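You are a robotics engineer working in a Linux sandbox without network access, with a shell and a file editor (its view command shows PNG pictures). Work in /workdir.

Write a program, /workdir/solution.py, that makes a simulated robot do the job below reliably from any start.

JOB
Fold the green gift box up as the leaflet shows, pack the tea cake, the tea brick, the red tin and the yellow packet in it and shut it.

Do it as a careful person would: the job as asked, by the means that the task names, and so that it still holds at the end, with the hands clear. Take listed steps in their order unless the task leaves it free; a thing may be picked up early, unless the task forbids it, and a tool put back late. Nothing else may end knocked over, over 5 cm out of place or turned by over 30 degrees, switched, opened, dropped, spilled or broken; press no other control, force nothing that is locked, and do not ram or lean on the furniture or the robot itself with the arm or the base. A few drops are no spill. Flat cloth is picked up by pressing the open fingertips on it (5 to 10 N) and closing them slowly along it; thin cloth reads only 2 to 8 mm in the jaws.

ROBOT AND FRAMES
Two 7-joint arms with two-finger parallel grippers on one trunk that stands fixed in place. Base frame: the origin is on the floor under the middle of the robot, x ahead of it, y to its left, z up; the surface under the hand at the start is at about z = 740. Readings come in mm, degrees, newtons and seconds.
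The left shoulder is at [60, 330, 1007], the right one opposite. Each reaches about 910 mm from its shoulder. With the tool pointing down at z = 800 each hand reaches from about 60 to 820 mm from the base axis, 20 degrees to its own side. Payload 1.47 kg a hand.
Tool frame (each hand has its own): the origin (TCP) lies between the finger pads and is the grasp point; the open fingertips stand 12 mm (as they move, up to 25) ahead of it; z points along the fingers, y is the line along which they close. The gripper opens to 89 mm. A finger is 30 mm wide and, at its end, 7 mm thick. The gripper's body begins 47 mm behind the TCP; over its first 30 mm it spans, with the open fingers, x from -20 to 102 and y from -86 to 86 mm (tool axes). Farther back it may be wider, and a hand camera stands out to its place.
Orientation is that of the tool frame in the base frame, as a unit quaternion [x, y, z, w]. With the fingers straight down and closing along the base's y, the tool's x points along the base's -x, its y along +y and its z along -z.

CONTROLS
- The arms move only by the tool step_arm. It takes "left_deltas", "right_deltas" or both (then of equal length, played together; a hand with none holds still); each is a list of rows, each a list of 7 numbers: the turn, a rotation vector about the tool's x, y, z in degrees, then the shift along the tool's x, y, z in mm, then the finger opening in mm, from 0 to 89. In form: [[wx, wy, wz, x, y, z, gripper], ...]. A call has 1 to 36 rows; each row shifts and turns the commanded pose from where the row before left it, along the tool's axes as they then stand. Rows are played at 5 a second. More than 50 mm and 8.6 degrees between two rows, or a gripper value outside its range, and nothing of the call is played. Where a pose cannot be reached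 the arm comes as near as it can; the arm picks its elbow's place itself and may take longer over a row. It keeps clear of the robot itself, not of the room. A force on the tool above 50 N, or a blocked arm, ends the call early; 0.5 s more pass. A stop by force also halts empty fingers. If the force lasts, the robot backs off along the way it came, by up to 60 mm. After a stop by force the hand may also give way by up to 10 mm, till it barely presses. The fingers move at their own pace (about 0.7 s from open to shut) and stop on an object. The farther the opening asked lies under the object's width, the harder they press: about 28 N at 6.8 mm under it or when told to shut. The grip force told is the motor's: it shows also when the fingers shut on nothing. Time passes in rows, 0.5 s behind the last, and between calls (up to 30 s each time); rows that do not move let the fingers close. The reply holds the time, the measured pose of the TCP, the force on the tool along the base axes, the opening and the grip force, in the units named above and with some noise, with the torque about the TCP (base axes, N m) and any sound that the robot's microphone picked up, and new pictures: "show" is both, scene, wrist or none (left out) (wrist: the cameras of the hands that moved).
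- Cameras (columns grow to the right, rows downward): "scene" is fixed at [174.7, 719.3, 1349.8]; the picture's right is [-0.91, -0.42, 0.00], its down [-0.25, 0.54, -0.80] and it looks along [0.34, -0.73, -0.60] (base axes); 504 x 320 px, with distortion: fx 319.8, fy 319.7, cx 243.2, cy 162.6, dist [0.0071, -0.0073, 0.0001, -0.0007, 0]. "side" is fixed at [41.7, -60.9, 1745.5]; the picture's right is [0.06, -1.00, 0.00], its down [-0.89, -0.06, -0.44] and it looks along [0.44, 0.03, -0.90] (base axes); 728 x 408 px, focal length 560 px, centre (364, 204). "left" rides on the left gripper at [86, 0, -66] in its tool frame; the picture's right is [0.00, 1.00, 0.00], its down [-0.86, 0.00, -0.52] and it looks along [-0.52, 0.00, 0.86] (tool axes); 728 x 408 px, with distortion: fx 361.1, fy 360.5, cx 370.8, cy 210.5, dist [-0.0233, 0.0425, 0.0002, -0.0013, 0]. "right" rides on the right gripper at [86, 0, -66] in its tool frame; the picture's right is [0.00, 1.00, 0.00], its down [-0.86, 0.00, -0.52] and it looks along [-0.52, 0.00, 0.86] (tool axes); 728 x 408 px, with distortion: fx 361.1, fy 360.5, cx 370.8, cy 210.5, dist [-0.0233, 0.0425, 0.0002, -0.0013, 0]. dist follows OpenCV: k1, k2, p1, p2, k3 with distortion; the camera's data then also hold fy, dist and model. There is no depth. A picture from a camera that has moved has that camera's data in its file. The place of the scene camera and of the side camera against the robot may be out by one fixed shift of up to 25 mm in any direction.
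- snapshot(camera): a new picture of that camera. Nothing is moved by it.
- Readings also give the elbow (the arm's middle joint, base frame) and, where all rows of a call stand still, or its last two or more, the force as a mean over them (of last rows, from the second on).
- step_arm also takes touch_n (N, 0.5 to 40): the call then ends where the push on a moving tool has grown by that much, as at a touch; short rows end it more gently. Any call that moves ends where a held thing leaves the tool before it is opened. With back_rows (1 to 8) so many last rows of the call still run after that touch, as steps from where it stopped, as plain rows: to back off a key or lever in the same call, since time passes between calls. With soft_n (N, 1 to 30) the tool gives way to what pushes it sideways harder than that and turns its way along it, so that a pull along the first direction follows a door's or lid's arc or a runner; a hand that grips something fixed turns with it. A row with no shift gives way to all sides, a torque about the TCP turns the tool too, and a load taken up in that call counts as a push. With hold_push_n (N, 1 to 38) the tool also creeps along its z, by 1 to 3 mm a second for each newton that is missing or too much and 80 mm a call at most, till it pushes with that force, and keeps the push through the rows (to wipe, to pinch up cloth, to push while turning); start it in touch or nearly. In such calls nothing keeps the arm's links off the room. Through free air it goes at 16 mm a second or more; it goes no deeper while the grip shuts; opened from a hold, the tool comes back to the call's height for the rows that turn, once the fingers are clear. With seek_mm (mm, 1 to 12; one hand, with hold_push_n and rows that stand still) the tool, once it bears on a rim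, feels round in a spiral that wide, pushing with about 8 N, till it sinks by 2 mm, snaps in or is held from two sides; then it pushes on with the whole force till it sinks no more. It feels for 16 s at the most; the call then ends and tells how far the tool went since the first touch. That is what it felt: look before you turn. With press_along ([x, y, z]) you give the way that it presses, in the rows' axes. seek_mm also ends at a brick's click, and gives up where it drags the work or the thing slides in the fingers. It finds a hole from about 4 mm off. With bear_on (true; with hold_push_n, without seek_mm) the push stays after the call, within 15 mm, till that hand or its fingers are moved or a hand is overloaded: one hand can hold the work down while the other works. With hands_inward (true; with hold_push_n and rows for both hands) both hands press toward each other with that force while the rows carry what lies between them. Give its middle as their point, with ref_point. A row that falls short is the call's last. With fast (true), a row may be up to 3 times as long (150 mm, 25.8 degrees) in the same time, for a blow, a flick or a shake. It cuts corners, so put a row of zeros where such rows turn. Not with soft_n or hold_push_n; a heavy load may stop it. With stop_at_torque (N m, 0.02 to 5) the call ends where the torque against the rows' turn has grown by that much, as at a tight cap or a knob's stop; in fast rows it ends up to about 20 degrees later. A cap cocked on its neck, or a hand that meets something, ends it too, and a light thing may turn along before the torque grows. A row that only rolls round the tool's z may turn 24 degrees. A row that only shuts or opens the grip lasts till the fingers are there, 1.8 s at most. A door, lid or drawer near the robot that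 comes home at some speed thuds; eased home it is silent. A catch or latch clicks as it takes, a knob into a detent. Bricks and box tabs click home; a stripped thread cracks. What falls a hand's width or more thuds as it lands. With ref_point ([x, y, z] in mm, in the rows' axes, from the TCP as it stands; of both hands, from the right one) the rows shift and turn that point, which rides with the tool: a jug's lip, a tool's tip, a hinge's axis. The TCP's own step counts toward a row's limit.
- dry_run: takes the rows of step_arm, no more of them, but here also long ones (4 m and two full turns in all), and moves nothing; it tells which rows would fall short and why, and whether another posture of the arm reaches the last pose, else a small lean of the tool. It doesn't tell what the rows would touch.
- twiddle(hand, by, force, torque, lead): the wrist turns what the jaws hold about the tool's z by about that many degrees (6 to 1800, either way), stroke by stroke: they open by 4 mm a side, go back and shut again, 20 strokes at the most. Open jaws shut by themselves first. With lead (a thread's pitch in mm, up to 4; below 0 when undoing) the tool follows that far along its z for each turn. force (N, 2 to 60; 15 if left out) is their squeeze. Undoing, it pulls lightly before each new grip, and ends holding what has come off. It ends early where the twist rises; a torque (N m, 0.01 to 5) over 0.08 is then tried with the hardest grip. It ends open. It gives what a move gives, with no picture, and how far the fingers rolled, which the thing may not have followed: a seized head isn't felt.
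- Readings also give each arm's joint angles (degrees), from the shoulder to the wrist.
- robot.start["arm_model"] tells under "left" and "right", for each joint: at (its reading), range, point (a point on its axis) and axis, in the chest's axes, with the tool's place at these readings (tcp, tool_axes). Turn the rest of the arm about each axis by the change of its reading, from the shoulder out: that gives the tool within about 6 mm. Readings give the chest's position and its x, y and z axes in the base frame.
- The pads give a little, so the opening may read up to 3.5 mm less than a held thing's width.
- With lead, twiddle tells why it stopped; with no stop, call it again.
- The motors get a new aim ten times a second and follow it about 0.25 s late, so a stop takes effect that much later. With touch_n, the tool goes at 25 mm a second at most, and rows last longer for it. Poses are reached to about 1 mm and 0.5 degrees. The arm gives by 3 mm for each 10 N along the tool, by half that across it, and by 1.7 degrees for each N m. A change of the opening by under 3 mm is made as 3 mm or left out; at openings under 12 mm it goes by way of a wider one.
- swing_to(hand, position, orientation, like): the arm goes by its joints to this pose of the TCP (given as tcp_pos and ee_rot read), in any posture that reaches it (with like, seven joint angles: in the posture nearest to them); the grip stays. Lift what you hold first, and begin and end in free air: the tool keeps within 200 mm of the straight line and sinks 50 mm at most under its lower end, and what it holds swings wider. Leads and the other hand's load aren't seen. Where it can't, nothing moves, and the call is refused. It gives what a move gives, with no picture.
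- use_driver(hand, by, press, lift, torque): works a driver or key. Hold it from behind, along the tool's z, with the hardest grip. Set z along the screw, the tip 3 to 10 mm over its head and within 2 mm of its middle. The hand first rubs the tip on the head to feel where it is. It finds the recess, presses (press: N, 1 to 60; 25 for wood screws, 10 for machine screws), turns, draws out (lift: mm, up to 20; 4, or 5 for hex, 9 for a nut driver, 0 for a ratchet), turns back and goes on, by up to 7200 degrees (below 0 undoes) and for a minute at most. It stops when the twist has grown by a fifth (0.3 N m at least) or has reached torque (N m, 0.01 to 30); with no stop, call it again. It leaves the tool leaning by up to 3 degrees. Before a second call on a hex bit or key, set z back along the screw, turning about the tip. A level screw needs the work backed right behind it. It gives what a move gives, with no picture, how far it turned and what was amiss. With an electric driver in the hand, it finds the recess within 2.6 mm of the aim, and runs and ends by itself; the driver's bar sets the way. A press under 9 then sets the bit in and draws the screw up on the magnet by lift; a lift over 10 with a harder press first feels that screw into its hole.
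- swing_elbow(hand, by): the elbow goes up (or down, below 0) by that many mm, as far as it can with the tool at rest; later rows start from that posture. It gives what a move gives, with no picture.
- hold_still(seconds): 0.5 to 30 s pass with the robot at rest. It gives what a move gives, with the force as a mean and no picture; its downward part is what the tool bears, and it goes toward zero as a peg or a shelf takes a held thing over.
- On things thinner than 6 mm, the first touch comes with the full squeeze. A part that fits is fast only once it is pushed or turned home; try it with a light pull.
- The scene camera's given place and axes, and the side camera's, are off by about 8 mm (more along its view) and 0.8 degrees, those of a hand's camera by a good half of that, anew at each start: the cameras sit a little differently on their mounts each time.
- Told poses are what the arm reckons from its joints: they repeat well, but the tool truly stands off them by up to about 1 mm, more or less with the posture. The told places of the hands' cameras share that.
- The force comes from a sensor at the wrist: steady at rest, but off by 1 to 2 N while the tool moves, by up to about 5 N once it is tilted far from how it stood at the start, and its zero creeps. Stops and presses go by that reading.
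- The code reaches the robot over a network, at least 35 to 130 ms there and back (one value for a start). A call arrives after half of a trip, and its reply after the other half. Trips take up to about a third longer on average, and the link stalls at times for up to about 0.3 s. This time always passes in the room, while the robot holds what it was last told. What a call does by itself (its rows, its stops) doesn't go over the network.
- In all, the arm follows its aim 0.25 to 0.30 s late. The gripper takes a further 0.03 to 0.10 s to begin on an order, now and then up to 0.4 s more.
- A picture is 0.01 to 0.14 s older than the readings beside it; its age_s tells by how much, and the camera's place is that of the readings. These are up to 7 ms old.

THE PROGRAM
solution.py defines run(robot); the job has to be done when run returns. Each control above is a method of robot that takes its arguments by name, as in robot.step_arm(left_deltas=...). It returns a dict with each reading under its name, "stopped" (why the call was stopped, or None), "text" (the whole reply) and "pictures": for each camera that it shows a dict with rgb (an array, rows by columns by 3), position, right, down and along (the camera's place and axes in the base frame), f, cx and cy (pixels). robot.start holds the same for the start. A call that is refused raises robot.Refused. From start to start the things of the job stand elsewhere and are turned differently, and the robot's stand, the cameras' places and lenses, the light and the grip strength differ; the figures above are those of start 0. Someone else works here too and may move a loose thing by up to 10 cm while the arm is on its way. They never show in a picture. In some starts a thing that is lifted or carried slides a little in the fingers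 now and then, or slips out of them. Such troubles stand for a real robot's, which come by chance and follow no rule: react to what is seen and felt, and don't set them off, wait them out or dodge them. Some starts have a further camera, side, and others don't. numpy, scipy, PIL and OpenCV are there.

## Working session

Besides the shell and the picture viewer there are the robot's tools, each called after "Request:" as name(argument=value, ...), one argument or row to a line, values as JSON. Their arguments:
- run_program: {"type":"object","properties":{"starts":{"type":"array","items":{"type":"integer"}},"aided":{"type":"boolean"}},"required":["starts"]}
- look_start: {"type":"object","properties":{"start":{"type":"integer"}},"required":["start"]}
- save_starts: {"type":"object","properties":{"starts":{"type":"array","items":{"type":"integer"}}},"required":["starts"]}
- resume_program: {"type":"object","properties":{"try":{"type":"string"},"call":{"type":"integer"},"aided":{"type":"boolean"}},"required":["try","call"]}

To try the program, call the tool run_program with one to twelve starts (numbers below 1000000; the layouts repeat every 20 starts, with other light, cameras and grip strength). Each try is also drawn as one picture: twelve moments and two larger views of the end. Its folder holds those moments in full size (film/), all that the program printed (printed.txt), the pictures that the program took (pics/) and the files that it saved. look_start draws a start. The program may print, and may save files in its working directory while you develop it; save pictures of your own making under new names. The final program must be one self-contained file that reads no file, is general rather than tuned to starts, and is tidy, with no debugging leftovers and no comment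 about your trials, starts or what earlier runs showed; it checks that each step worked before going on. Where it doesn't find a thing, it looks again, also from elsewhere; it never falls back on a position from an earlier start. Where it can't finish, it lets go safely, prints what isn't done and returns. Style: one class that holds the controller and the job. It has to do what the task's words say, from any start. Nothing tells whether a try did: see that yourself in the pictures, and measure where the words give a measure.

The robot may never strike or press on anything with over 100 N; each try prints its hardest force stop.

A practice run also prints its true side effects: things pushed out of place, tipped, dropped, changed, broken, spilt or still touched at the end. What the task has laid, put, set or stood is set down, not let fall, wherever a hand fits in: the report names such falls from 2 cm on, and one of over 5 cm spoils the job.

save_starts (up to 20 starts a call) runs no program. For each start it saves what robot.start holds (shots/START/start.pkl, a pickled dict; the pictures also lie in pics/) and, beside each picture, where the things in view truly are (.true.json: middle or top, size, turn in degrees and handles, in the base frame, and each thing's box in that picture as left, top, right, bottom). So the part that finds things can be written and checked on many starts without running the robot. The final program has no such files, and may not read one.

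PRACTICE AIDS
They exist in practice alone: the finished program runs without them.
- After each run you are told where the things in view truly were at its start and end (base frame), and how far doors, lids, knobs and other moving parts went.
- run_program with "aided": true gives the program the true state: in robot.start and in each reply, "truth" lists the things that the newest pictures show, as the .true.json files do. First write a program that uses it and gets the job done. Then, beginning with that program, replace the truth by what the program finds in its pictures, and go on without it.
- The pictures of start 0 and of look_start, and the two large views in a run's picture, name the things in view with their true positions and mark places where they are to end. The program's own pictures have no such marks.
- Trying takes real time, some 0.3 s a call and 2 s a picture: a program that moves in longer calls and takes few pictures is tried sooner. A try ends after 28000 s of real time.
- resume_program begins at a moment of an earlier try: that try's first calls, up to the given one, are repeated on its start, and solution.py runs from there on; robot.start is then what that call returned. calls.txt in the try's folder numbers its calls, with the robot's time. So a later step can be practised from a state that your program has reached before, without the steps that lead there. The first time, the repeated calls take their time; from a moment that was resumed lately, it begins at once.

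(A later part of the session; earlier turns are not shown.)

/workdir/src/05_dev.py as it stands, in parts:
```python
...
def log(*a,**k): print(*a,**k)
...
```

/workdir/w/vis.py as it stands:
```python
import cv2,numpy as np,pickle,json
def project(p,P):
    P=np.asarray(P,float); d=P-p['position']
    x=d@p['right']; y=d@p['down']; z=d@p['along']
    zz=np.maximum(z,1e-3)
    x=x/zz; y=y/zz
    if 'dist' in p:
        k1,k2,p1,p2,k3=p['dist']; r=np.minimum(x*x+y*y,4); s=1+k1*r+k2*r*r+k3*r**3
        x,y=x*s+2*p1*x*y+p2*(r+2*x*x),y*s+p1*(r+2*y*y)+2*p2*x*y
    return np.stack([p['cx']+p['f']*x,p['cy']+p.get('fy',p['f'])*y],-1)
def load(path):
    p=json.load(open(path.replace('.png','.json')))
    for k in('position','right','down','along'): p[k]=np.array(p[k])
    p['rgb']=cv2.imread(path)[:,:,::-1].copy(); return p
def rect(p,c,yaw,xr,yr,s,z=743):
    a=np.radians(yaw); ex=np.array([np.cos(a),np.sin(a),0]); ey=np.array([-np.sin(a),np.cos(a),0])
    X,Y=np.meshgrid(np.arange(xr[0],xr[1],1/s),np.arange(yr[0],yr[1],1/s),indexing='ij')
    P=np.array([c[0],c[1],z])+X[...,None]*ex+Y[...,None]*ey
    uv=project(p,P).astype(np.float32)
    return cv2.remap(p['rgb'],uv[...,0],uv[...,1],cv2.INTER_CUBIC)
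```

Request:
run_program(
  starts=[20,22,24,26,31,34,37,38],
  aided=true,
)

```text
start 20: the program ran to its end; ended at 53 s after 26 calls; force stops 0; side effects: none; picture: runs/042_start20/film.png
truly, at the start (base frame, mm): green gift box middle [444.0, 84.0, 741.0], turned -177.0 degrees; tea cake middle [552.0, 332.0, 750.0], turned -88.0 degrees; green gift box inside top [444.0, 82.0, 743.0], turned -177.0 degrees; tea brick middle [517.0, -396.0, 749.0], turned 95.0 degrees; red tin middle [378.0, 382.0, 750.0], turned 154.0 degrees; yellow packet middle [354.0, -461.0, 750.0], turned 141.0 degrees; green gift box lid middle [453.0, -121.0, 741.0], turned to 0.0 degrees (shut 90.0, open 0.0); green gift box lid flap middle [458.0, -216.0, 741.0], turned to 0.0 degrees (shut 90.0, open 0.0); green gift box left lid wing middle [554.0, -119.0, 741.0], turned to 0.0 degrees (shut 90.0, open 0.0); green gift box right lid wing middle [354.0, -129.0, 741.0], turned to 0.0 degrees (shut 90.0, open 0.0); green gift box back wall middle [449.0, -21.0, 741.0], turned to -0.0 degrees (shut 90.0, open 0.0); green gift box left back ear middle [558.0, -15.0, 741.0], turned to 0.0 degrees (shut 90.0, open 0.0); green gift box right back ear middle [339.0, -26.0, 741.0], turned to 0.0 degrees (shut 90.0, open 0.0); green gift box front wall middle [438.0, 189.0, 741.0], turned to -0.0 degrees (shut 90.0, open 0.0); green gift box wall top middle [437.0, 216.0, 741.0], turned to -0.0 degrees (shut 90.0, open 0.0); green gift box inner wall middle [436.0, 243.0, 741.0], turned to 0.0 degrees (shut 90.0, open 0.0)
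truly, at the end (base frame, mm): green gift box middle [444.0, 84.0, 741.0], turned -177.0 degrees; tea cake middle [552.0, 332.0, 750.0], turned -88.0 degrees; green gift box inside top [444.0, 82.0, 743.0], turned -177.0 degrees; tea brick middle [517.0, -396.0, 749.0], turned 95.0 degrees; red tin middle [378.0, 382.0, 750.0], turned 154.0 degrees; yellow packet middle [354.0, -461.0, 750.0], turned 141.0 degrees; green gift box front wall middle [438.0, 189.0, 741.0], turned to -0.0 degrees (shut 90.0, open 0.0); green gift box lid middle [453.0, -121.0, 741.0], turned to 0.0 degrees (shut 90.0, open 0.0); green gift box wall top middle [437.0, 216.0, 741.0], turned to -0.0 degrees (shut 90.0, open 0.0); green gift box right lid wing middle [354.0, -129.0, 741.0], turned to 0.0 degrees (shut 90.0, open 0.0); green gift box inner wall middle [436.0, 243.0, 741.0], turned to 0.0 degrees (shut 90.0, open 0.0); green gift box right front ear middle [328.0, 186.0, 741.0], turned to -0.0 degrees (shut 90.0, open 0.0); green gift box lid flap middle [458.0, -216.0, 741.0], turned to 0.0 degrees (shut 90.0, open 0.0); green gift box back wall middle [449.0, -21.0, 741.0], turned to -0.0 degrees (shut 90.0, open 0.0); green gift box left front ear middle [548.0, 197.0, 741.0], turned to -0.0 degrees (shut 90.0, open 0.0); green gift box right side middle [333.0, 79.0, 741.0], turned to 0.0 degrees (shut 90.0, open 0.0)
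truly, parts that move: green gift box lid turns from 90 (shut) to 0 (open) degrees: 0 at the start, 0 to 0 on the way, 0 at the end; green gift box lid flap turns from 90 (shut) to 0 (open) degrees: 0 at the start, 0 to 0 on the way, 0 at the end; green gift box left lid wing turns from 90 (shut) to 0 (open) degrees: 0 at the start, 0 to 0 on the way, 0 at the end; green gift box right lid wing turns from 90 (shut) to 0 (open) degrees: 0 at the start, 0 to 0 on the way, 0 at the end; green gift box back wall turns from 90 (shut) to 0 (open) degrees: -0 at the start, -0 to -0 on the way, -0 at the end; green gift box left back ear turns from 90 (shut) to 0 (open) degrees: 0 at the start, 0 to 0 on the way, 0 at the end; green gift box right back ear turns from 90 (shut) to 0 (open) degrees: 0 at the start, 0 to 0 on the way, 0 at the end; green gift box front wall turns from 90 (shut) to 0 (open) degrees: -0 at the start, -0 to -0 on the way, -0 at the end
plan left 24 False 0
plan right 24 False 0
plan left 22 False 0
plan left 22 False 0
plan right 22 False 0
posture right [ 12.6  -0.1 -12.7   0.1   0.3   0.1  -0.4]
plan right 22 False 0
plan left 24 False 0
plan right 24 False 0
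arrived right [-0.4 -1.8  0.1]

start 22: the program ran to its end; ended at 50 s after 26 calls; force stops 0; side effects: none; picture: runs/042_start22/film.png
truly, at the start (base frame, mm): green gift box middle [430.0, -12.0, 741.0], turned -21.0 degrees; tea cake middle [576.0, 400.0, 750.0], turned 164.0 degrees; green gift box inside top [430.0, -10.0, 743.0], turned -21.0 degrees; tea brick middle [398.0, -318.0, 749.0], turned 10.0 degrees; red tin middle [366.0, 346.0, 750.0], turned -71.0 degrees; yellow packet middle [565.0, -194.0, 750.0], turned 84.0 degrees; green gift box wall top middle [383.0, -136.0, 741.0], turned to -0.0 degrees (shut 90.0, open 0.0); green gift box right front ear middle [495.0, -151.0, 741.0], turned to -0.0 degrees (shut 90.0, open 0.0); green gift box inner wall middle [374.0, -160.0, 741.0], turned to 0.0 degrees (shut 90.0, open 0.0); green gift box front wall middle [393.0, -111.0, 741.0], turned to -0.0 degrees (shut 90.0, open 0.0); green gift box left lid wing middle [409.0, 218.0, 741.0], turned to 0.0 degrees (shut 90.0, open 0.0); green gift box lid flap middle [535.0, 269.0, 741.0], turned to 0.0 degrees (shut 90.0, open 0.0); green gift box lid middle [502.0, 180.0, 741.0], turned to 0.0 degrees (shut 90.0, open 0.0); green gift box right side middle [533.0, -51.0, 741.0], turned to 0.0 degrees (shut 90.0, open 0.0); green gift box left front ear middle [289.0, -74.0, 741.0], turned to -0.0 degrees (shut 90.0, open 0.0); green gift box left back ear middle [364.0, 125.0, 741.0], turned to 0.0 degrees (shut 90.0, open 0.0)
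truly, at the end (base frame, mm): green gift box middle [430.0, -12.0, 741.0], turned -21.0 degrees; tea cake middle [576.0, 400.0, 750.0], turned 164.0 degrees; green gift box inside top [430.0, -10.0, 743.0], turned -21.0 degrees; tea brick middle [398.0, -318.0, 749.0], turned 10.0 degrees; red tin middle [366.0, 346.0, 750.0], turned -71.0 degrees; yellow packet middle [565.0, -194.0, 750.0], turned 84.0 degrees; green gift box left lid wing middle [409.0, 218.0, 741.0], turned to 0.0 degrees (shut 90.0, open 0.0); green gift box front wall middle [393.0, -111.0, 741.0], turned to -0.0 degrees (shut 90.0, open 0.0); green gift box wall top middle [383.0, -136.0, 741.0], turned to -0.0 degrees (shut 90.0, open 0.0); green gift box inner wall middle [374.0, -160.0, 741.0], turned to 0.0 degrees (shut 90.0, open 0.0); green gift box right front ear middle [495.0, -151.0, 741.0], turned to -0.0 degrees (shut 90.0, open 0.0); green gift box lid middle [502.0, 180.0, 741.0], turned to 0.0 degrees (shut 90.0, open 0.0); green gift box left back ear middle [364.0, 125.0, 741.0], turned to 0.0 degrees (shut 90.0, open 0.0); green gift box back wall middle [467.0, 87.0, 741.0], turned to -0.0 degrees (shut 90.0, open 0.0); green gift box right side middle [533.0, -51.0, 741.0], turned to 0.0 degrees (shut 90.0, open 0.0); green gift box lid flap middle [535.0, 269.0, 741.0], turned to 0.0 degrees (shut 90.0, open 0.0)
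truly, parts that move: green gift box wall top turns from 90 (shut) to 0 (open) degrees: -0 at the start, -0 to -0 on the way, -0 at the end; green gift box right front ear turns from 90 (shut) to 0 (open) degrees: -0 at the start, -0 to -0 on the way, -0 at the end; green gift box inner wall turns from 90 (shut) to 0 (open) degrees: 0 at the start, 0 to 0 on the way, 0 at the end; green gift box front wall turns from 90 (shut) to 0 (open) degrees: -0 at the start, -0 to -0 on the way, -0 at the end; green gift box left lid wing turns from 90 (shut) to 0 (open) degrees: 0 at the start, 0 to 0 on the way, 0 at the end; green gift box lid flap turns from 90 (shut) to 0 (open) degrees: 0 at the start, 0 to 0 on the way, 0 at the end; green gift box lid turns from 90 (shut) to 0 (open) degrees: 0 at the start, 0 to 0 on the way, 0 at the end; green gift box right side turns from 90 (shut) to 0 (open) degrees: 0 at the start, 0 to 0 on the way, 0 at the end
plan left 25 False 0
plan right 25 False 0
plan left 22 False 0
plan left 23 False 0
plan right 22 False 0
posture right [ 14.5   0.1 -14.7  -0.    0.5   0.1  -0.4]
plan right 22 False 0
plan left 24 False 0
plan right 24 False 0
arrived right [-1.2 -0.9 -0.3]

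start 24: the program ran to its end; ended at 50 s after 26 calls; force stops 0; side effects: none; picture: runs/042_start24/film.png
truly, at the start (base frame, mm): green gift box middle [625.0, -6.0, 741.0], turned -158.0 degrees; tea cake middle [578.0, 425.0, 750.0], turned 32.0 degrees; green gift box inside top [626.0, -7.0, 743.0], turned -158.0 degrees; tea brick middle [617.0, -397.0, 749.0], turned 91.0 degrees; red tin middle [583.0, 236.0, 750.0], turned -89.0 degrees; yellow packet middle [506.0, -266.0, 750.0], turned 138.0 degrees; green gift box right front ear middle [484.0, 54.0, 741.0], turned to -0.0 degrees (shut 90.0, open 0.0); green gift box inner wall middle [567.0, 142.0, 741.0], turned to 0.0 degrees (shut 90.0, open 0.0); green gift box wall top middle [577.0, 117.0, 741.0], turned to -0.0 degrees (shut 90.0, open 0.0); green gift box front wall middle [587.0, 92.0, 741.0], turned to -0.0 degrees (shut 90.0, open 0.0); green gift box right back ear middle [562.0, -143.0, 741.0], turned to 0.0 degrees (shut 90.0, open 0.0); green gift box right side middle [523.0, -46.0, 741.0], turned to 0.0 degrees (shut 90.0, open 0.0); green gift box right lid wing middle [609.0, -236.0, 741.0], turned to 0.0 degrees (shut 90.0, open 0.0); green gift box left front ear middle [688.0, 135.0, 741.0], turned to -0.0 degrees (shut 90.0, open 0.0); green gift box back wall middle [664.0, -104.0, 741.0], turned to -0.0 degrees (shut 90.0, open 0.0); green gift box lid middle [701.0, -197.0, 741.0], turned to 0.0 degrees (shut 90.0, open 0.0)
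truly, at the end (base frame, mm): green gift box middle [625.0, -6.0, 741.0], turned -158.0 degrees; tea cake middle [578.0, 425.0, 750.0], turned 32.0 degrees; green gift box inside top [626.0, -7.0, 743.0], turned -158.0 degrees; tea brick middle [617.0, -397.0, 749.0], turned 91.0 degrees; red tin middle [583.0, 236.0, 750.0], turned -89.0 degrees; yellow packet middle [506.0, -266.0, 750.0], turned 138.0 degrees; green gift box front wall middle [587.0, 92.0, 741.0], turned to -0.0 degrees (shut 90.0, open 0.0); green gift box wall top middle [577.0, 117.0, 741.0], turned to -0.0 degrees (shut 90.0, open 0.0); green gift box right lid wing middle [609.0, -236.0, 741.0], turned to 0.0 degrees (shut 90.0, open 0.0); green gift box inner wall middle [567.0, 142.0, 741.0], turned to 0.0 degrees (shut 90.0, open 0.0); green gift box right back ear middle [562.0, -143.0, 741.0], turned to 0.0 degrees (shut 90.0, open 0.0); green gift box right front ear middle [484.0, 54.0, 741.0], turned to -0.0 degrees (shut 90.0, open 0.0); green gift box left front ear middle [688.0, 135.0, 741.0], turned to -0.0 degrees (shut 90.0, open 0.0); green gift box lid middle [701.0, -197.0, 741.0], turned to 0.0 degrees (shut 90.0, open 0.0); green gift box right side middle [523.0, -46.0, 741.0], turned to 0.0 degrees (shut 90.0, open 0.0); green gift box back wall middle [664.0, -104.0, 741.0], turned to -0.0 degrees (shut 90.0, open 0.0)
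truly, parts that move: green gift box right front ear turns from 90 (shut) to 0 (open) degrees: -0 at the start, -0 to -0 on the way, -0 at the end; green gift box inner wall turns from 90 (shut) to 0 (open) degrees: 0 at the start, 0 to 0 on the way, 0 at the end; green gift box wall top turns from 90 (shut) to 0 (open) degrees: -0 at the start, -0 to -0 on the way, -0 at the end; green gift box front wall turns from 90 (shut) to 0 (open) degrees: -0 at the start, -0 to -0 on the way, -0 at the end; green gift box right back ear turns from 90 (shut) to 0 (open) degrees: 0 at the start, 0 to 0 on the way, 0 at the end; green gift box right side turns from 90 (shut) to 0 (open) degrees: 0 at the start, 0 to 0 on the way, 0 at the end; green gift box right lid wing turns from 90 (shut) to 0 (open) degrees: 0 at the start, 0 to 0 on the way, 0 at the end; green gift box left front ear turns from 90 (shut) to 0 (open) degrees: -0 at the start, -0 to -0 on the way, -0 at the end
plan left 24 False 0
plan right 25 False 0
plan left 22 False 1
plan left 22 False 2
plan right 22 False 1
plan right 22 False 1
plan left 23 False 1
plan right 23 False 1

start 26: the program ran to its end; ended at 55 s after 26 calls; force stops 0; side effects: none; picture: runs/042_start26/film.png
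truly, at the start (base frame, mm): green gift box middle [349.0, 91.0, 741.0], turned -165.0 degrees; tea cake middle [471.0, 429.0, 750.0], turned -97.0 degrees; green gift box inside top [349.0, 90.0, 743.0], turned -165.0 degrees; tea brick middle [277.0, -245.0, 749.0], turned 121.0 degrees; red tin middle [351.0, 355.0, 750.0], turned -97.0 degrees; yellow packet middle [303.0, -339.0, 750.0], turned -128.0 degrees; green gift box left lid wing middle [500.0, -84.0, 741.0], turned to 0.0 degrees (shut 90.0, open 0.0); green gift box lid middle [403.0, -107.0, 741.0], turned to 0.0 degrees (shut 90.0, open 0.0); green gift box left back ear middle [482.0, 19.0, 741.0], turned to 0.0 degrees (shut 90.0, open 0.0); green gift box back wall middle [376.0, -10.0, 741.0], turned to -0.0 degrees (shut 90.0, open 0.0); green gift box lid flap middle [428.0, -199.0, 741.0], turned to 0.0 degrees (shut 90.0, open 0.0); green gift box right lid wing middle [307.0, -136.0, 741.0], turned to 0.0 degrees (shut 90.0, open 0.0); green gift box left side middle [455.0, 120.0, 741.0], turned to 0.0 degrees (shut 90.0, open 0.0); green gift box right back ear middle [270.0, -39.0, 741.0], turned to 0.0 degrees (shut 90.0, open 0.0); green gift box right side middle [243.0, 62.0, 741.0], turned to 0.0 degrees (shut 90.0, open 0.0); gift box leaflet middle [759.0, 86.0, 873.0], turned -94.0 degrees
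truly, at the end (base frame, mm): green gift box middle [349.0, 91.0, 741.0], turned -165.0 degrees; tea cake middle [471.0, 429.0, 750.0], turned -97.0 degrees; green gift box inside top [349.0, 90.0, 743.0], turned -165.0 degrees; tea brick middle [277.0, -245.0, 749.0], turned 121.0 degrees; red tin middle [351.0, 355.0, 750.0], turned -97.0 degrees; yellow packet middle [303.0, -339.0, 750.0], turned -128.0 degrees; green gift box right lid wing middle [307.0, -136.0, 741.0], turned to 0.0 degrees (shut 90.0, open 0.0); green gift box front wall middle [321.0, 193.0, 741.0], turned to -0.0 degrees (shut 90.0, open 0.0); green gift box wall top middle [314.0, 219.0, 741.0], turned to -0.0 degrees (shut 90.0, open 0.0); green gift box inner wall middle [308.0, 244.0, 741.0], turned to 0.0 degrees (shut 90.0, open 0.0); green gift box lid middle [403.0, -107.0, 741.0], turned to 0.0 degrees (shut 90.0, open 0.0); green gift box left front ear middle [427.0, 224.0, 741.0], turned to -0.0 degrees (shut 90.0, open 0.0); green gift box right back ear middle [270.0, -39.0, 741.0], turned to 0.0 degrees (shut 90.0, open 0.0); green gift box lid flap middle [428.0, -199.0, 741.0], turned to 0.0 degrees (shut 90.0, open 0.0); green gift box back wall middle [376.0, -10.0, 741.0], turned to -0.0 degrees (shut 90.0, open 0.0); green gift box right front ear middle [215.0, 166.0, 741.0], turned to -0.0 degrees (shut 90.0, open 0.0)
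truly, parts that move: green gift box left lid wing turns from 90 (shut) to 0 (open) degrees: 0 at the start, 0 to 0 on the way, 0 at the end; green gift box lid turns from 90 (shut) to 0 (open) degrees: 0 at the start, 0 to 0 on the way, 0 at the end; green gift box left back ear turns from 90 (shut) to 0 (open) degrees: 0 at the start, 0 to 0 on the way, 0 at the end; green gift box back wall turns from 90 (shut) to 0 (open) degrees: -0 at the start, -0 to -0 on the way, -0 at the end; green gift box lid flap turns from 90 (shut) to 0 (open) degrees: 0 at the start, 0 to 0 on the way, 0 at the end; green gift box right lid wing turns from 90 (shut) to 0 (open) degrees: 0 at the start, 0 to 0 on the way, 0 at the end; green gift box left side turns from 90 (shut) to 0 (open) degrees: 0 at the start, 0 to 0 on the way, 0 at the end; green gift box right back ear turns from 90 (shut) to 0 (open) degrees: 0 at the start, 0 to 0 on the way, 0 at the end
plan left 22 False 0
plan right 24 False 0
plan left 22 False 0
plan left 23 False 0
plan right 21 False 0
plan right 22 False 0
plan left 24 False 0
plan right 24 False 0

start 31: the program ran to its end; ended at 50 s after 25 calls; force stops 0; side effects: none; picture: runs/042_start31/film.png
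truly, at the start (base frame, mm): green gift box middle [640.0, 15.0, 741.0], turned -173.0 degrees; tea cake middle [526.0, 300.0, 750.0], turned 72.0 degrees; green gift box inside top [640.0, 13.0, 743.0], turned -173.0 degrees; tea brick middle [518.0, -480.0, 749.0], turned 9.0 degrees; red tin middle [731.0, 247.0, 750.0], turned 117.0 degrees; yellow packet middle [468.0, -387.0, 750.0], turned 143.0 degrees; green gift box right lid wing middle [566.0, -204.0, 741.0], turned to 0.0 degrees (shut 90.0, open 0.0); green gift box lid flap middle [676.0, -283.0, 741.0], turned to 0.0 degrees (shut 90.0, open 0.0); green gift box lid middle [665.0, -189.0, 741.0], turned to 0.0 degrees (shut 90.0, open 0.0); green gift box right back ear middle [544.0, -102.0, 741.0], turned to 0.0 degrees (shut 90.0, open 0.0); green gift box back wall middle [653.0, -89.0, 741.0], turned to -0.0 degrees (shut 90.0, open 0.0); green gift box right front ear middle [518.0, 108.0, 741.0], turned to -0.0 degrees (shut 90.0, open 0.0); green gift box left lid wing middle [765.0, -180.0, 741.0], turned to 0.0 degrees (shut 90.0, open 0.0); green gift box inner wall middle [621.0, 173.0, 741.0], turned to 0.0 degrees (shut 90.0, open 0.0); green gift box right side middle [531.0, 2.0, 741.0], turned to 0.0 degrees (shut 90.0, open 0.0); green gift box wall top middle [624.0, 146.0, 741.0], turned to -0.0 degrees (shut 90.0, open 0.0)
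truly, at the end (base frame, mm): green gift box middle [640.0, 15.0, 741.0], turned -173.0 degrees; tea cake middle [526.0, 300.0, 750.0], turned 72.0 degrees; green gift box inside top [640.0, 13.0, 743.0], turned -173.0 degrees; tea brick middle [518.0, -480.0, 749.0], turned 9.0 degrees; red tin middle [731.0, 247.0, 750.0], turned 117.0 degrees; yellow packet middle [468.0, -387.0, 750.0], turned 143.0 degrees; green gift box front wall middle [627.0, 120.0, 741.0], turned to -0.0 degrees (shut 90.0, open 0.0); green gift box wall top middle [624.0, 146.0, 741.0], turned to -0.0 degrees (shut 90.0, open 0.0); green gift box lid middle [665.0, -189.0, 741.0], turned to 0.0 degrees (shut 90.0, open 0.0); green gift box right lid wing middle [566.0, -204.0, 741.0], turned to 0.0 degrees (shut 90.0, open 0.0); green gift box inner wall middle [621.0, 173.0, 741.0], turned to 0.0 degrees (shut 90.0, open 0.0); green gift box lid flap middle [676.0, -283.0, 741.0], turned to 0.0 degrees (shut 90.0, open 0.0); green gift box right front ear middle [518.0, 108.0, 741.0], turned to -0.0 degrees (shut 90.0, open 0.0); green gift box back wall middle [653.0, -89.0, 741.0], turned to -0.0 degrees (shut 90.0, open 0.0); green gift box left front ear middle [736.0, 135.0, 741.0], turned to -0.0 degrees (shut 90.0, open 0.0); green gift box right back ear middle [544.0, -102.0, 741.0], turned to 0.0 degrees (shut 90.0, open 0.0)
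truly, parts that move: green gift box right lid wing turns from 90 (shut) to 0 (open) degrees: 0 at the start, 0 to 0 on the way, 0 at the end; green gift box lid flap turns from 90 (shut) to 0 (open) degrees: 0 at the start, 0 to 0 on the way, 0 at the end; green gift box lid turns from 90 (shut) to 0 (open) degrees: 0 at the start, 0 to 0 on the way, 0 at the end; green gift box right back ear turns from 90 (shut) to 0 (open) degrees: 0 at the start, 0 to 0 on the way, 0 at the end; green gift box back wall turns from 90 (shut) to 0 (open) degrees: -0 at the start, -0 to -0 on the way, -0 at the end; green gift box right front ear turns from 90 (shut) to 0 (open) degrees: -0 at the start, -0 to -0 on the way, -0 at the end; green gift box left lid wing turns from 90 (shut) to 0 (open) degrees: 0 at the start, 0 to 0 on the way, 0 at the end; green gift box inner wall turns from 90 (shut) to 0 (open) degrees: 0 at the start, 0 to 0 on the way, 0 at the end
plan left 24 False 0
plan right 24 False 0
plan left 22 False 1
plan left 22 False 2
plan right 22 False 1
plan right 23 False 2
plan left 23 False 0
plan right 22 False 0

start 34: the program ran to its end; ended at 48 s after 26 calls; force stops 0; side effects: none; picture: runs/042_start34/film.png
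truly, at the start (base frame, mm): green gift box middle [482.0, 17.0, 741.0], turned 142.0 degrees; tea cake middle [356.0, 396.0, 750.0], turned -111.0 degrees; green gift box inside top [481.0, 16.0, 743.0], turned 142.0 degrees; tea brick middle [452.0, -323.0, 749.0], turned -79.0 degrees; red tin middle [562.0, 306.0, 750.0], turned 97.0 degrees; yellow packet middle [649.0, -262.0, 750.0], turned 157.0 degrees; green gift box back wall middle [417.0, -66.0, 741.0], turned to -0.0 degrees (shut 90.0, open 0.0); green gift box lid middle [356.0, -145.0, 741.0], turned to 0.0 degrees (shut 90.0, open 0.0); green gift box right front ear middle [461.0, 170.0, 741.0], turned to -0.0 degrees (shut 90.0, open 0.0); green gift box right lid wing middle [275.0, -86.0, 741.0], turned to 0.0 degrees (shut 90.0, open 0.0); green gift box right back ear middle [331.0, 2.0, 741.0], turned to 0.0 degrees (shut 90.0, open 0.0); green gift box left lid wing middle [433.0, -209.0, 741.0], turned to 0.0 degrees (shut 90.0, open 0.0); green gift box left back ear middle [504.0, -133.0, 741.0], turned to 0.0 degrees (shut 90.0, open 0.0); green gift box right side middle [395.0, 85.0, 741.0], turned to 0.0 degrees (shut 90.0, open 0.0); green gift box lid flap middle [297.0, -220.0, 741.0], turned to 0.0 degrees (shut 90.0, open 0.0); green gift box front wall middle [547.0, 100.0, 741.0], turned to -0.0 degrees (shut 90.0, open 0.0)
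truly, at the end (base frame, mm): green gift box middle [482.0, 17.0, 741.0], turned 142.0 degrees; tea cake middle [356.0, 396.0, 750.0], turned -111.0 degrees; green gift box inside top [481.0, 16.0, 743.0], turned 142.0 degrees; tea brick middle [452.0, -323.0, 749.0], turned -79.0 degrees; red tin middle [562.0, 306.0, 750.0], turned 97.0 degrees; yellow packet middle [649.0, -262.0, 750.0], turned 157.0 degrees; green gift box left lid wing middle [433.0, -209.0, 741.0], turned to 0.0 degrees (shut 90.0, open 0.0); green gift box right side middle [395.0, 85.0, 741.0], turned to 0.0 degrees (shut 90.0, open 0.0); green gift box right front ear middle [461.0, 170.0, 741.0], turned to -0.0 degrees (shut 90.0, open 0.0); green gift box lid middle [356.0, -145.0, 741.0], turned to 0.0 degrees (shut 90.0, open 0.0); green gift box left back ear middle [504.0, -133.0, 741.0], turned to 0.0 degrees (shut 90.0, open 0.0); green gift box back wall middle [417.0, -66.0, 741.0], turned to -0.0 degrees (shut 90.0, open 0.0); green gift box lid flap middle [297.0, -220.0, 741.0], turned to 0.0 degrees (shut 90.0, open 0.0); green gift box front wall middle [547.0, 100.0, 741.0], turned to -0.0 degrees (shut 90.0, open 0.0); green gift box wall top middle [563.0, 121.0, 741.0], turned to -0.0 degrees (shut 90.0, open 0.0); green gift box right back ear middle [331.0, 2.0, 741.0], turned to 0.0 degrees (shut 90.0, open 0.0)
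truly, parts that move: green gift box back wall turns from 90 (shut) to 0 (open) degrees: -0 at the start, -0 to -0 on the way, -0 at the end; green gift box lid turns from 90 (shut) to 0 (open) degrees: 0 at the start, 0 to 0 on the way, 0 at the end; green gift box right front ear turns from 90 (shut) to 0 (open) degrees: -0 at the start, -0 to -0 on the way, -0 at the end; green gift box right lid wing turns from 90 (shut) to 0 (open) degrees: 0 at the start, 0 to 0 on the way, 0 at the end; green gift box right back ear turns from 90 (shut) to 0 (open) degrees: 0 at the start, 0 to 0 on the way, 0 at the end; green gift box left lid wing turns from 90 (shut) to 0 (open) degrees: 0 at the start, 0 to 0 on the way, 0 at the end; green gift box left back ear turns from 90 (shut) to 0 (open) degrees: 0 at the start, 0 to 0 on the way, 0 at the end; green gift box right side turns from 90 (shut) to 0 (open) degrees: 0 at the start, 0 to 0 on the way, 0 at the end
plan left 25 False 0
plan right 25 False 0
plan left 22 False 0
posture left [ 12.5  -0.  -12.5  -0.   -0.1   0.1   0. ]
plan left 22 False 0
plan right 22 False 0
plan right 23 False 0
plan left 24 False 0
plan right 24 False 0

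start 37: the program ran to its end; ended at 55 s after 26 calls; force stops 0; side effects: none; picture: runs/042_start37/film.png
truly, at the start (base frame, mm): green gift box middle [442.0, 172.0, 741.0], turned 167.0 degrees; tea cake middle [468.0, 459.0, 750.0], turned 158.0 degrees; green gift box inside top [442.0, 171.0, 743.0], turned 167.0 degrees; tea brick middle [418.0, -205.0, 749.0], turned 11.0 degrees; red tin middle [286.0, 424.0, 750.0], turned -150.0 degrees; yellow packet middle [266.0, -248.0, 750.0], turned 90.0 degrees; green gift box left lid wing middle [492.0, -53.0, 741.0], turned to 0.0 degrees (shut 90.0, open 0.0); green gift box lid middle [395.0, -27.0, 741.0], turned to 0.0 degrees (shut 90.0, open 0.0); green gift box lid flap middle [373.0, -120.0, 741.0], turned to 0.0 degrees (shut 90.0, open 0.0); green gift box left back ear middle [525.0, 45.0, 741.0], turned to 0.0 degrees (shut 90.0, open 0.0); green gift box back wall middle [418.0, 70.0, 741.0], turned to -0.0 degrees (shut 90.0, open 0.0); green gift box inner wall middle [479.0, 327.0, 741.0], turned to 0.0 degrees (shut 90.0, open 0.0); green gift box right lid wing middle [297.0, -7.0, 741.0], turned to 0.0 degrees (shut 90.0, open 0.0); green gift box wall top middle [473.0, 301.0, 741.0], turned to -0.0 degrees (shut 90.0, open 0.0); green gift box right front ear middle [360.0, 302.0, 741.0], turned to -0.0 degrees (shut 90.0, open 0.0); green gift box front wall middle [467.0, 275.0, 741.0], turned to -0.0 degrees (shut 90.0, open 0.0)
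truly, at the end (base frame, mm): green gift box middle [442.0, 172.0, 741.0], turned 167.0 degrees; tea cake middle [468.0, 459.0, 750.0], turned 158.0 degrees; green gift box inside top [442.0, 171.0, 743.0], turned 167.0 degrees; tea brick middle [418.0, -205.0, 749.0], turned 11.0 degrees; red tin middle [286.0, 424.0, 750.0], turned -150.0 degrees; yellow packet middle [266.0, -248.0, 750.0], turned 90.0 degrees; green gift box lid middle [395.0, -27.0, 741.0], turned to 0.0 degrees (shut 90.0, open 0.0); green gift box right front ear middle [360.0, 302.0, 741.0], turned to -0.0 degrees (shut 90.0, open 0.0); green gift box front wall middle [467.0, 275.0, 741.0], turned to -0.0 degrees (shut 90.0, open 0.0); green gift box wall top middle [473.0, 301.0, 741.0], turned to -0.0 degrees (shut 90.0, open 0.0); green gift box lid flap middle [373.0, -120.0, 741.0], turned to 0.0 degrees (shut 90.0, open 0.0); green gift box left lid wing middle [492.0, -53.0, 741.0], turned to 0.0 degrees (shut 90.0, open 0.0); green gift box right side middle [335.0, 198.0, 741.0], turned to 0.0 degrees (shut 90.0, open 0.0); green gift box inner wall middle [479.0, 327.0, 741.0], turned to 0.0 degrees (shut 90.0, open 0.0); green gift box right lid wing middle [297.0, -7.0, 741.0], turned to 0.0 degrees (shut 90.0, open 0.0); green gift box back wall middle [418.0, 70.0, 741.0], turned to -0.0 degrees (shut 90.0, open 0.0)
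truly, parts that move: green gift box left lid wing turns from 90 (shut) to 0 (open) degrees: 0 at the start, 0 to 0 on the way, 0 at the end; green gift box lid turns from 90 (shut) to 0 (open) degrees: 0 at the start, 0 to 0 on the way, 0 at the end; green gift box lid flap turns from 90 (shut) to 0 (open) degrees: 0 at the start, 0 to 0 on the way, 0 at the end; green gift box left back ear turns from 90 (shut) to 0 (open) degrees: 0 at the start, 0 to 0 on the way, 0 at the end; green gift box back wall turns from 90 (shut) to 0 (open) degrees: -0 at the start, -0 to -0 on the way, -0 at the end; green gift box inner wall turns from 90 (shut) to 0 (open) degrees: 0 at the start, 0 to 0 on the way, 0 at the end; green gift box right lid wing turns from 90 (shut) to 0 (open) degrees: 0 at the start, 0 to 0 on the way, 0 at the end; green gift box wall top turns from 90 (shut) to 0 (open) degrees: -0 at the start, -0 to -0 on the way, -0 at the end
plan left 21 False 0
plan right 24 False 0
plan left 22 False 0
plan left 23 False 0
plan right 21 False 0
plan right 22 False 0
plan left 24 False 0
plan right 24 False 0
arrived right [-1.3 -0.8 -0.2]

start 38: the program ran to its end; ended at 49 s after 26 calls; force stops 0; side effects: none; picture: runs/042_start38/film.png
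truly, at the start (base frame, mm): green gift box middle [455.0, 59.0, 741.0], turned -149.0 degrees; tea cake middle [747.0, 229.0, 750.0], turned -170.0 degrees; green gift box inside top [456.0, 58.0, 743.0], turned -149.0 degrees; tea brick middle [559.0, -300.0, 749.0], turned -109.0 degrees; red tin middle [619.0, 279.0, 750.0], turned -66.0 degrees; yellow packet middle [652.0, -260.0, 750.0], turned 59.0 degrees; green gift box left front ear middle [493.0, 208.0, 741.0], turned to -0.0 degrees (shut 90.0, open 0.0); green gift box inner wall middle [372.0, 194.0, 741.0], turned to 0.0 degrees (shut 90.0, open 0.0); green gift box wall top middle [386.0, 172.0, 741.0], turned to -0.0 degrees (shut 90.0, open 0.0); green gift box front wall middle [400.0, 149.0, 741.0], turned to -0.0 degrees (shut 90.0, open 0.0); green gift box right back ear middle [416.0, -88.0, 741.0], turned to 0.0 degrees (shut 90.0, open 0.0); green gift box left side middle [549.0, 117.0, 741.0], turned to 0.0 degrees (shut 90.0, open 0.0); green gift box right side middle [361.0, 2.0, 741.0], turned to 0.0 degrees (shut 90.0, open 0.0); green gift box right lid wing middle [479.0, -171.0, 741.0], turned to 0.0 degrees (shut 90.0, open 0.0); green gift box back wall middle [510.0, -31.0, 741.0], turned to -0.0 degrees (shut 90.0, open 0.0); green gift box right front ear middle [305.0, 93.0, 741.0], turned to -0.0 degrees (shut 90.0, open 0.0)
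truly, at the end (base frame, mm): green gift box middle [455.0, 59.0, 741.0], turned -149.0 degrees; tea cake middle [747.0, 229.0, 750.0], turned -170.0 degrees; green gift box inside top [456.0, 58.0, 743.0], turned -149.0 degrees; tea brick middle [559.0, -300.0, 749.0], turned -109.0 degrees; red tin middle [619.0, 279.0, 750.0], turned -66.0 degrees; yellow packet middle [652.0, -260.0, 750.0], turned 59.0 degrees; green gift box right lid wing middle [479.0, -171.0, 741.0], turned to 0.0 degrees (shut 90.0, open 0.0); green gift box left front ear middle [493.0, 208.0, 741.0], turned to -0.0 degrees (shut 90.0, open 0.0); green gift box front wall middle [400.0, 149.0, 741.0], turned to -0.0 degrees (shut 90.0, open 0.0); green gift box wall top middle [386.0, 172.0, 741.0], turned to -0.0 degrees (shut 90.0, open 0.0); green gift box right back ear middle [416.0, -88.0, 741.0], turned to 0.0 degrees (shut 90.0, open 0.0); green gift box inner wall middle [372.0, 194.0, 741.0], turned to 0.0 degrees (shut 90.0, open 0.0); green gift box left side middle [549.0, 117.0, 741.0], turned to 0.0 degrees (shut 90.0, open 0.0); green gift box lid middle [562.0, -116.0, 741.0], turned to 0.0 degrees (shut 90.0, open 0.0); green gift box back wall middle [510.0, -31.0, 741.0], turned to -0.0 degrees (shut 90.0, open 0.0); green gift box lid flap middle [612.0, -198.0, 741.0], turned to 0.0 degrees (shut 90.0, open 0.0)
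truly, parts that move: green gift box left front ear turns from 90 (shut) to 0 (open) degrees: -0 at the start, -0 to -0 on the way, -0 at the end; green gift box inner wall turns from 90 (shut) to 0 (open) degrees: 0 at the start, 0 to 0 on the way, 0 at the end; green gift box wall top turns from 90 (shut) to 0 (open) degrees: -0 at the start, -0 to -0 on the way, -0 at the end; green gift box front wall turns from 90 (shut) to 0 (open) degrees: -0 at the start, -0 to -0 on the way, -0 at the end; green gift box right back ear turns from 90 (shut) to 0 (open) degrees: 0 at the start, 0 to 0 on the way, 0 at the end; green gift box left side turns from 90 (shut) to 0 (open) degrees: 0 at the start, 0 to 0 on the way, 0 at the end; green gift box right side turns from 90 (shut) to 0 (open) degrees: 0 at the start, 0 to 0 on the way, 0 at the end; green gift box right lid wing turns from 90 (shut) to 0 (open) degrees: 0 at the start, 0 to 0 on the way, 0 at the end
plan left 25 False 0
plan right 25 False 0
plan left 22 False 0
plan left 22 False 0
plan right 22 False 0
plan right 22 False 0
plan left 24 False 0
plan right 24 False 0
```

```bash
cd /workdir && ls runs/042_start20 runs/042_start20/pics | head -50; python3 - <<'E'
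import pickle,cv2,numpy as np
P=pickle.load(open('runs/042_start38/views.pkl','rb'))
ims=[p['rgb'][:,:,::-1] for p in P]
cv2.imwrite('w/a.png',np.vstack([np.hstack(ims[k:k+2]) for k in range(0,8,2)]))
E
```

```text
runs/042_start20:
calls.txt
film
film.png
pics
printed.txt
solution.py
views.pkl

runs/042_start20/pics:
000_left.json
000_left.png
000_right.json
000_right.png
000_scene.json
000_scene.png
000_side.json
000_side.png
006_left.json
006_left.png
007_right.json
007_right.png
011_left.json
011_left.png
015_left.json
015_left.png
020_right.json
020_right.png
024_right.json
024_right.png
032_left.json
032_left.png
033_right.json
033_right.png
```

View /workdir/w/a.png

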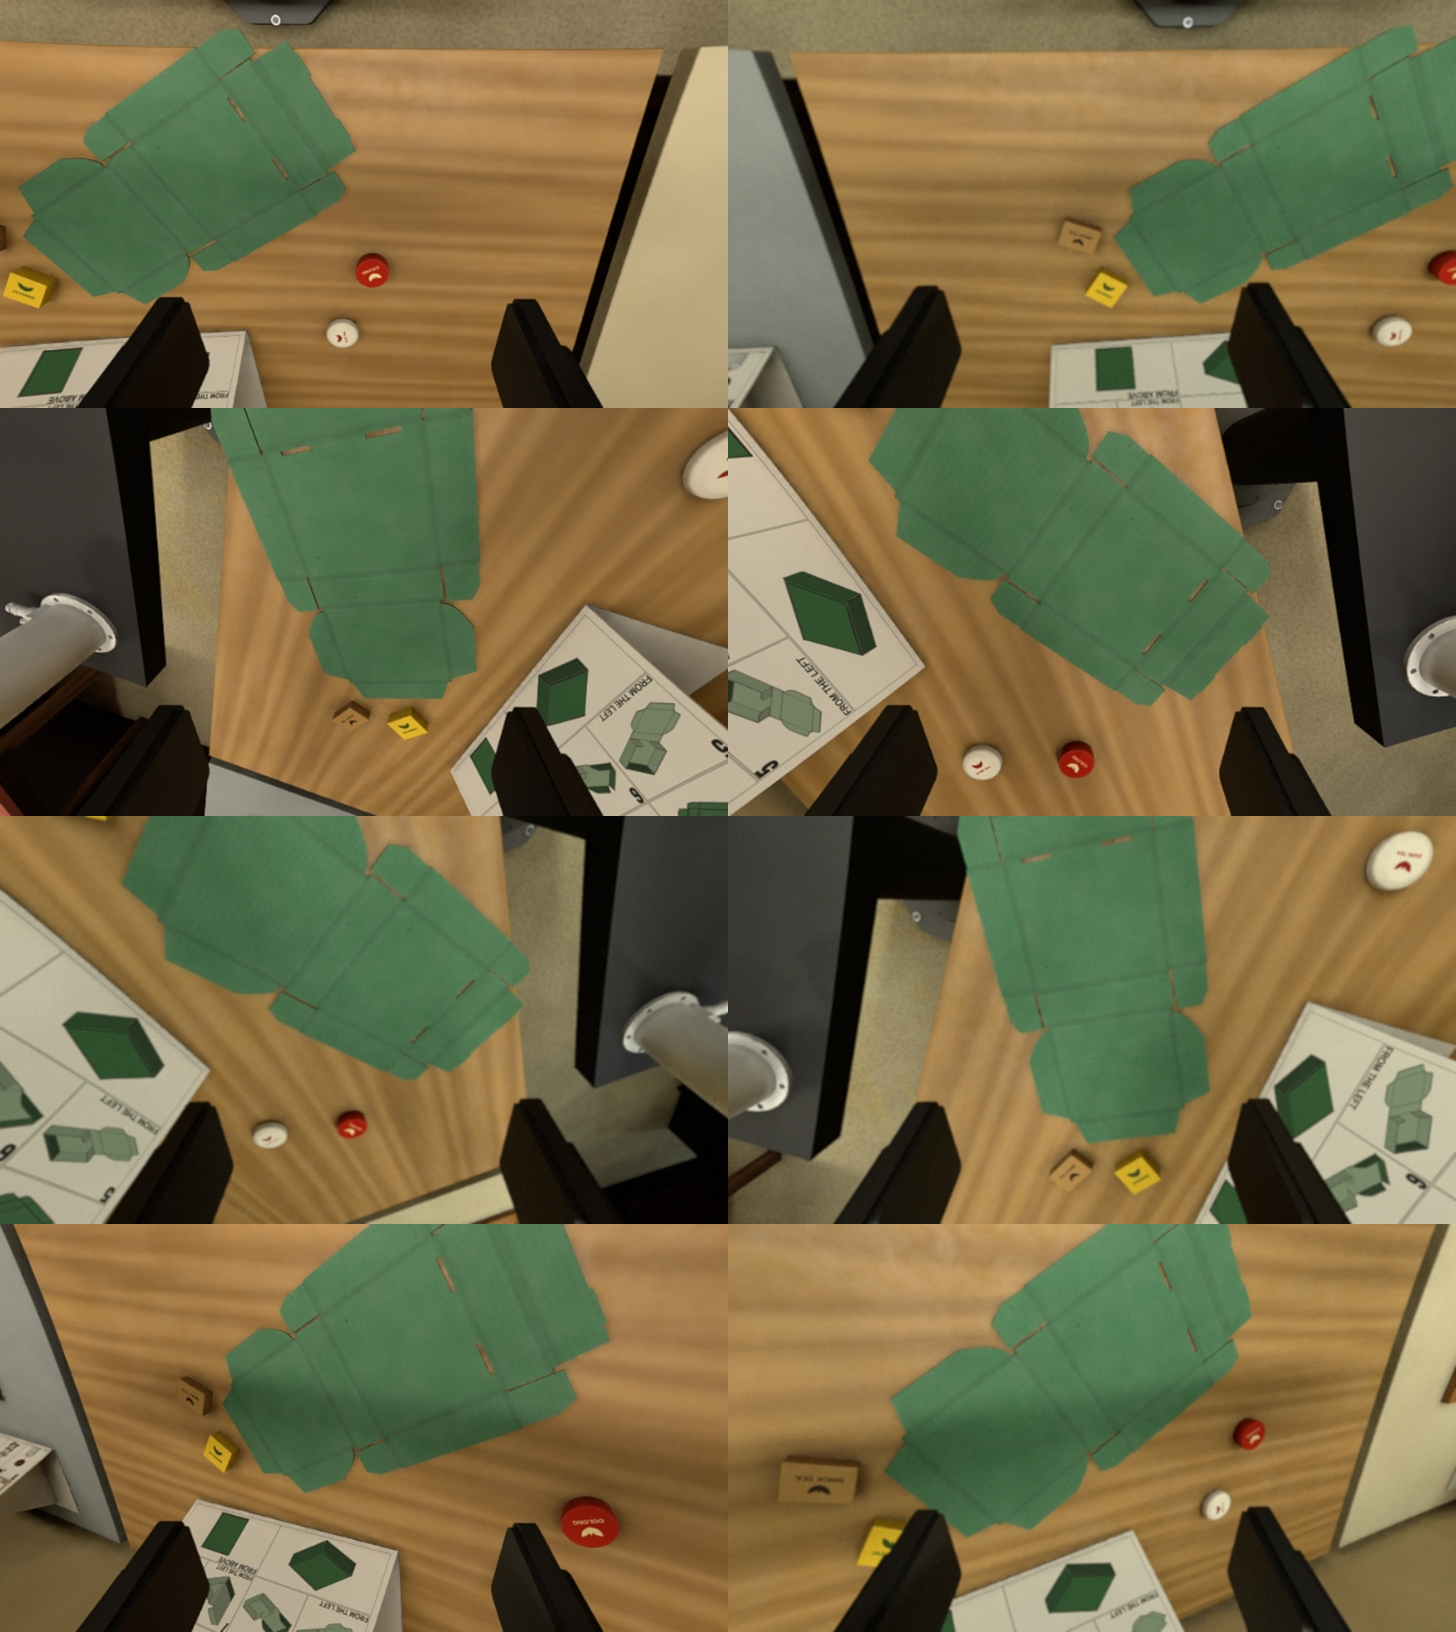

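```bash
cd /workdir/w && cat > data.py <<'E'
import pickle,json,glob,numpy as np,cv2
from vis import *
STARTS=[20,22,24,26,31,34,37,38]
def things(d):
    T={}
    for f in sorted(glob.glob(d+'/pics/000_*.true.json')):
        for t in json.load(open(f))['things']: T[t['name']]=t
    return T
def views(s):
    return pickle.load(open(f'/workdir/runs/042_start{s}/views.pkl','rb')),things(f'/workdir/shots/{s%20}')
E
python3 - <<'E'
from data import *
np.set_printoptions(precision=2,suppress=True,linewidth=220)
tiles=[]
for s in STARTS:
    P,T=views(s); row=[]
    for p in P[:2]:
        rgb=p['rgb'].astype(float); wood=np.median(rgb[60:280,100:630].reshape(-1,3),axis=0)
        g=np.log((rgb[...,1]+1)/(rgb[...,0]+1)); m=(g<-0.15)&(rgb.sum(2)>120); wood=np.median(rgb[m],axis=0)
        out=[wood.round(),'green',np.median(rgb[g>0.15],axis=0)/wood]
        for n in (('tea cake','red tin') if p['hand']=='left' else ('tea brick','yellow packet')):
            t=T[n]; im=rect(p,t['centre'],t['yaw'],(-45,45),(-45,45),2,t['foot_top_z'][1]); row.append(im)
            out+= [n[-4:],np.median(im[55:125,55:125].reshape(-1,3),axis=0)/wood]
        print(s,*out)
    tiles.append(np.vstack(row))
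cv2.imwrite('a.png',np.hstack(tiles)[:,:,::-1])
E
```

```text
20 [154. 115.  66.] green [0.49 0.97 1.15] cake [1.26 1.57 2.26]  tin [1.16 0.49 0.61]
20 [163. 117.  64.] green [0.52 1.   1.2 ] rick [0.93 0.91 0.84] cket [1.53 1.62 0.89]
22 [156. 113.  63.] green [0.5  0.96 1.16] cake [1.28 1.56 2.3 ]  tin [1.16 0.63 0.83]
22 [144. 104.  57.] green [0.51 0.99 1.21] rick [1.21 1.21 1.28] cket [1.33 1.4  0.56]
24 [172. 128.  71.] green [0.51 0.98 1.17] cake [1.42 1.75 2.56]  tin [1.05 0.34 0.27]
24 [157. 116.  64.] green [0.5  0.98 1.16] rick [0.98 0.99 0.98] cket [1.27 1.36 0.64]
26 [160. 114.  59.] green [0.54 1.05 1.32] cake [1.47 1.81 2.8 ]  tin [1.24 0.68 1.  ]
26 [145. 108.  57.] green [0.5  0.99 1.23] rick [1.12 1.15 1.3 ] cket [1.41 1.52 0.91]
31 [136. 105.  56.] green [0.49 0.95 1.16] cake [1.35 1.67 2.54]  tin [1.06 0.34 0.32]
31 [153. 112.  60.] green [0.48 0.96 1.13] rick [1.02 1.02 0.95] cket [1.27 1.37 0.65]
34 [218. 155.  88.] green [0.51 0.97 1.15] cake [1.17 1.64 2.68]  tin [0.95 0.3  0.24]
34 [168. 115.  63.] green [0.51 0.99 1.17] rick [1.05 1.04 1.03] cket [1.36 1.46 0.56]
37 [153. 110.  60.] green [0.52 1.02 1.25] cake [1.46 1.81 2.73]  tin [1.3  1.13 1.8 ]
37 [163. 115.  60.] green [0.53 1.03 1.28] rick [1.17 1.18 1.27] cket [1.5  1.63 1.08]
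38 [155. 115.  64.] green [0.48 0.94 1.14] cake [1.39 1.71 2.56]  tin [1.05 0.33 0.27]
38 [154. 120.  67.] green [0.48 0.93 1.12] rick [0.98 0.97 0.93] cket [1.36 1.47 0.61]
```

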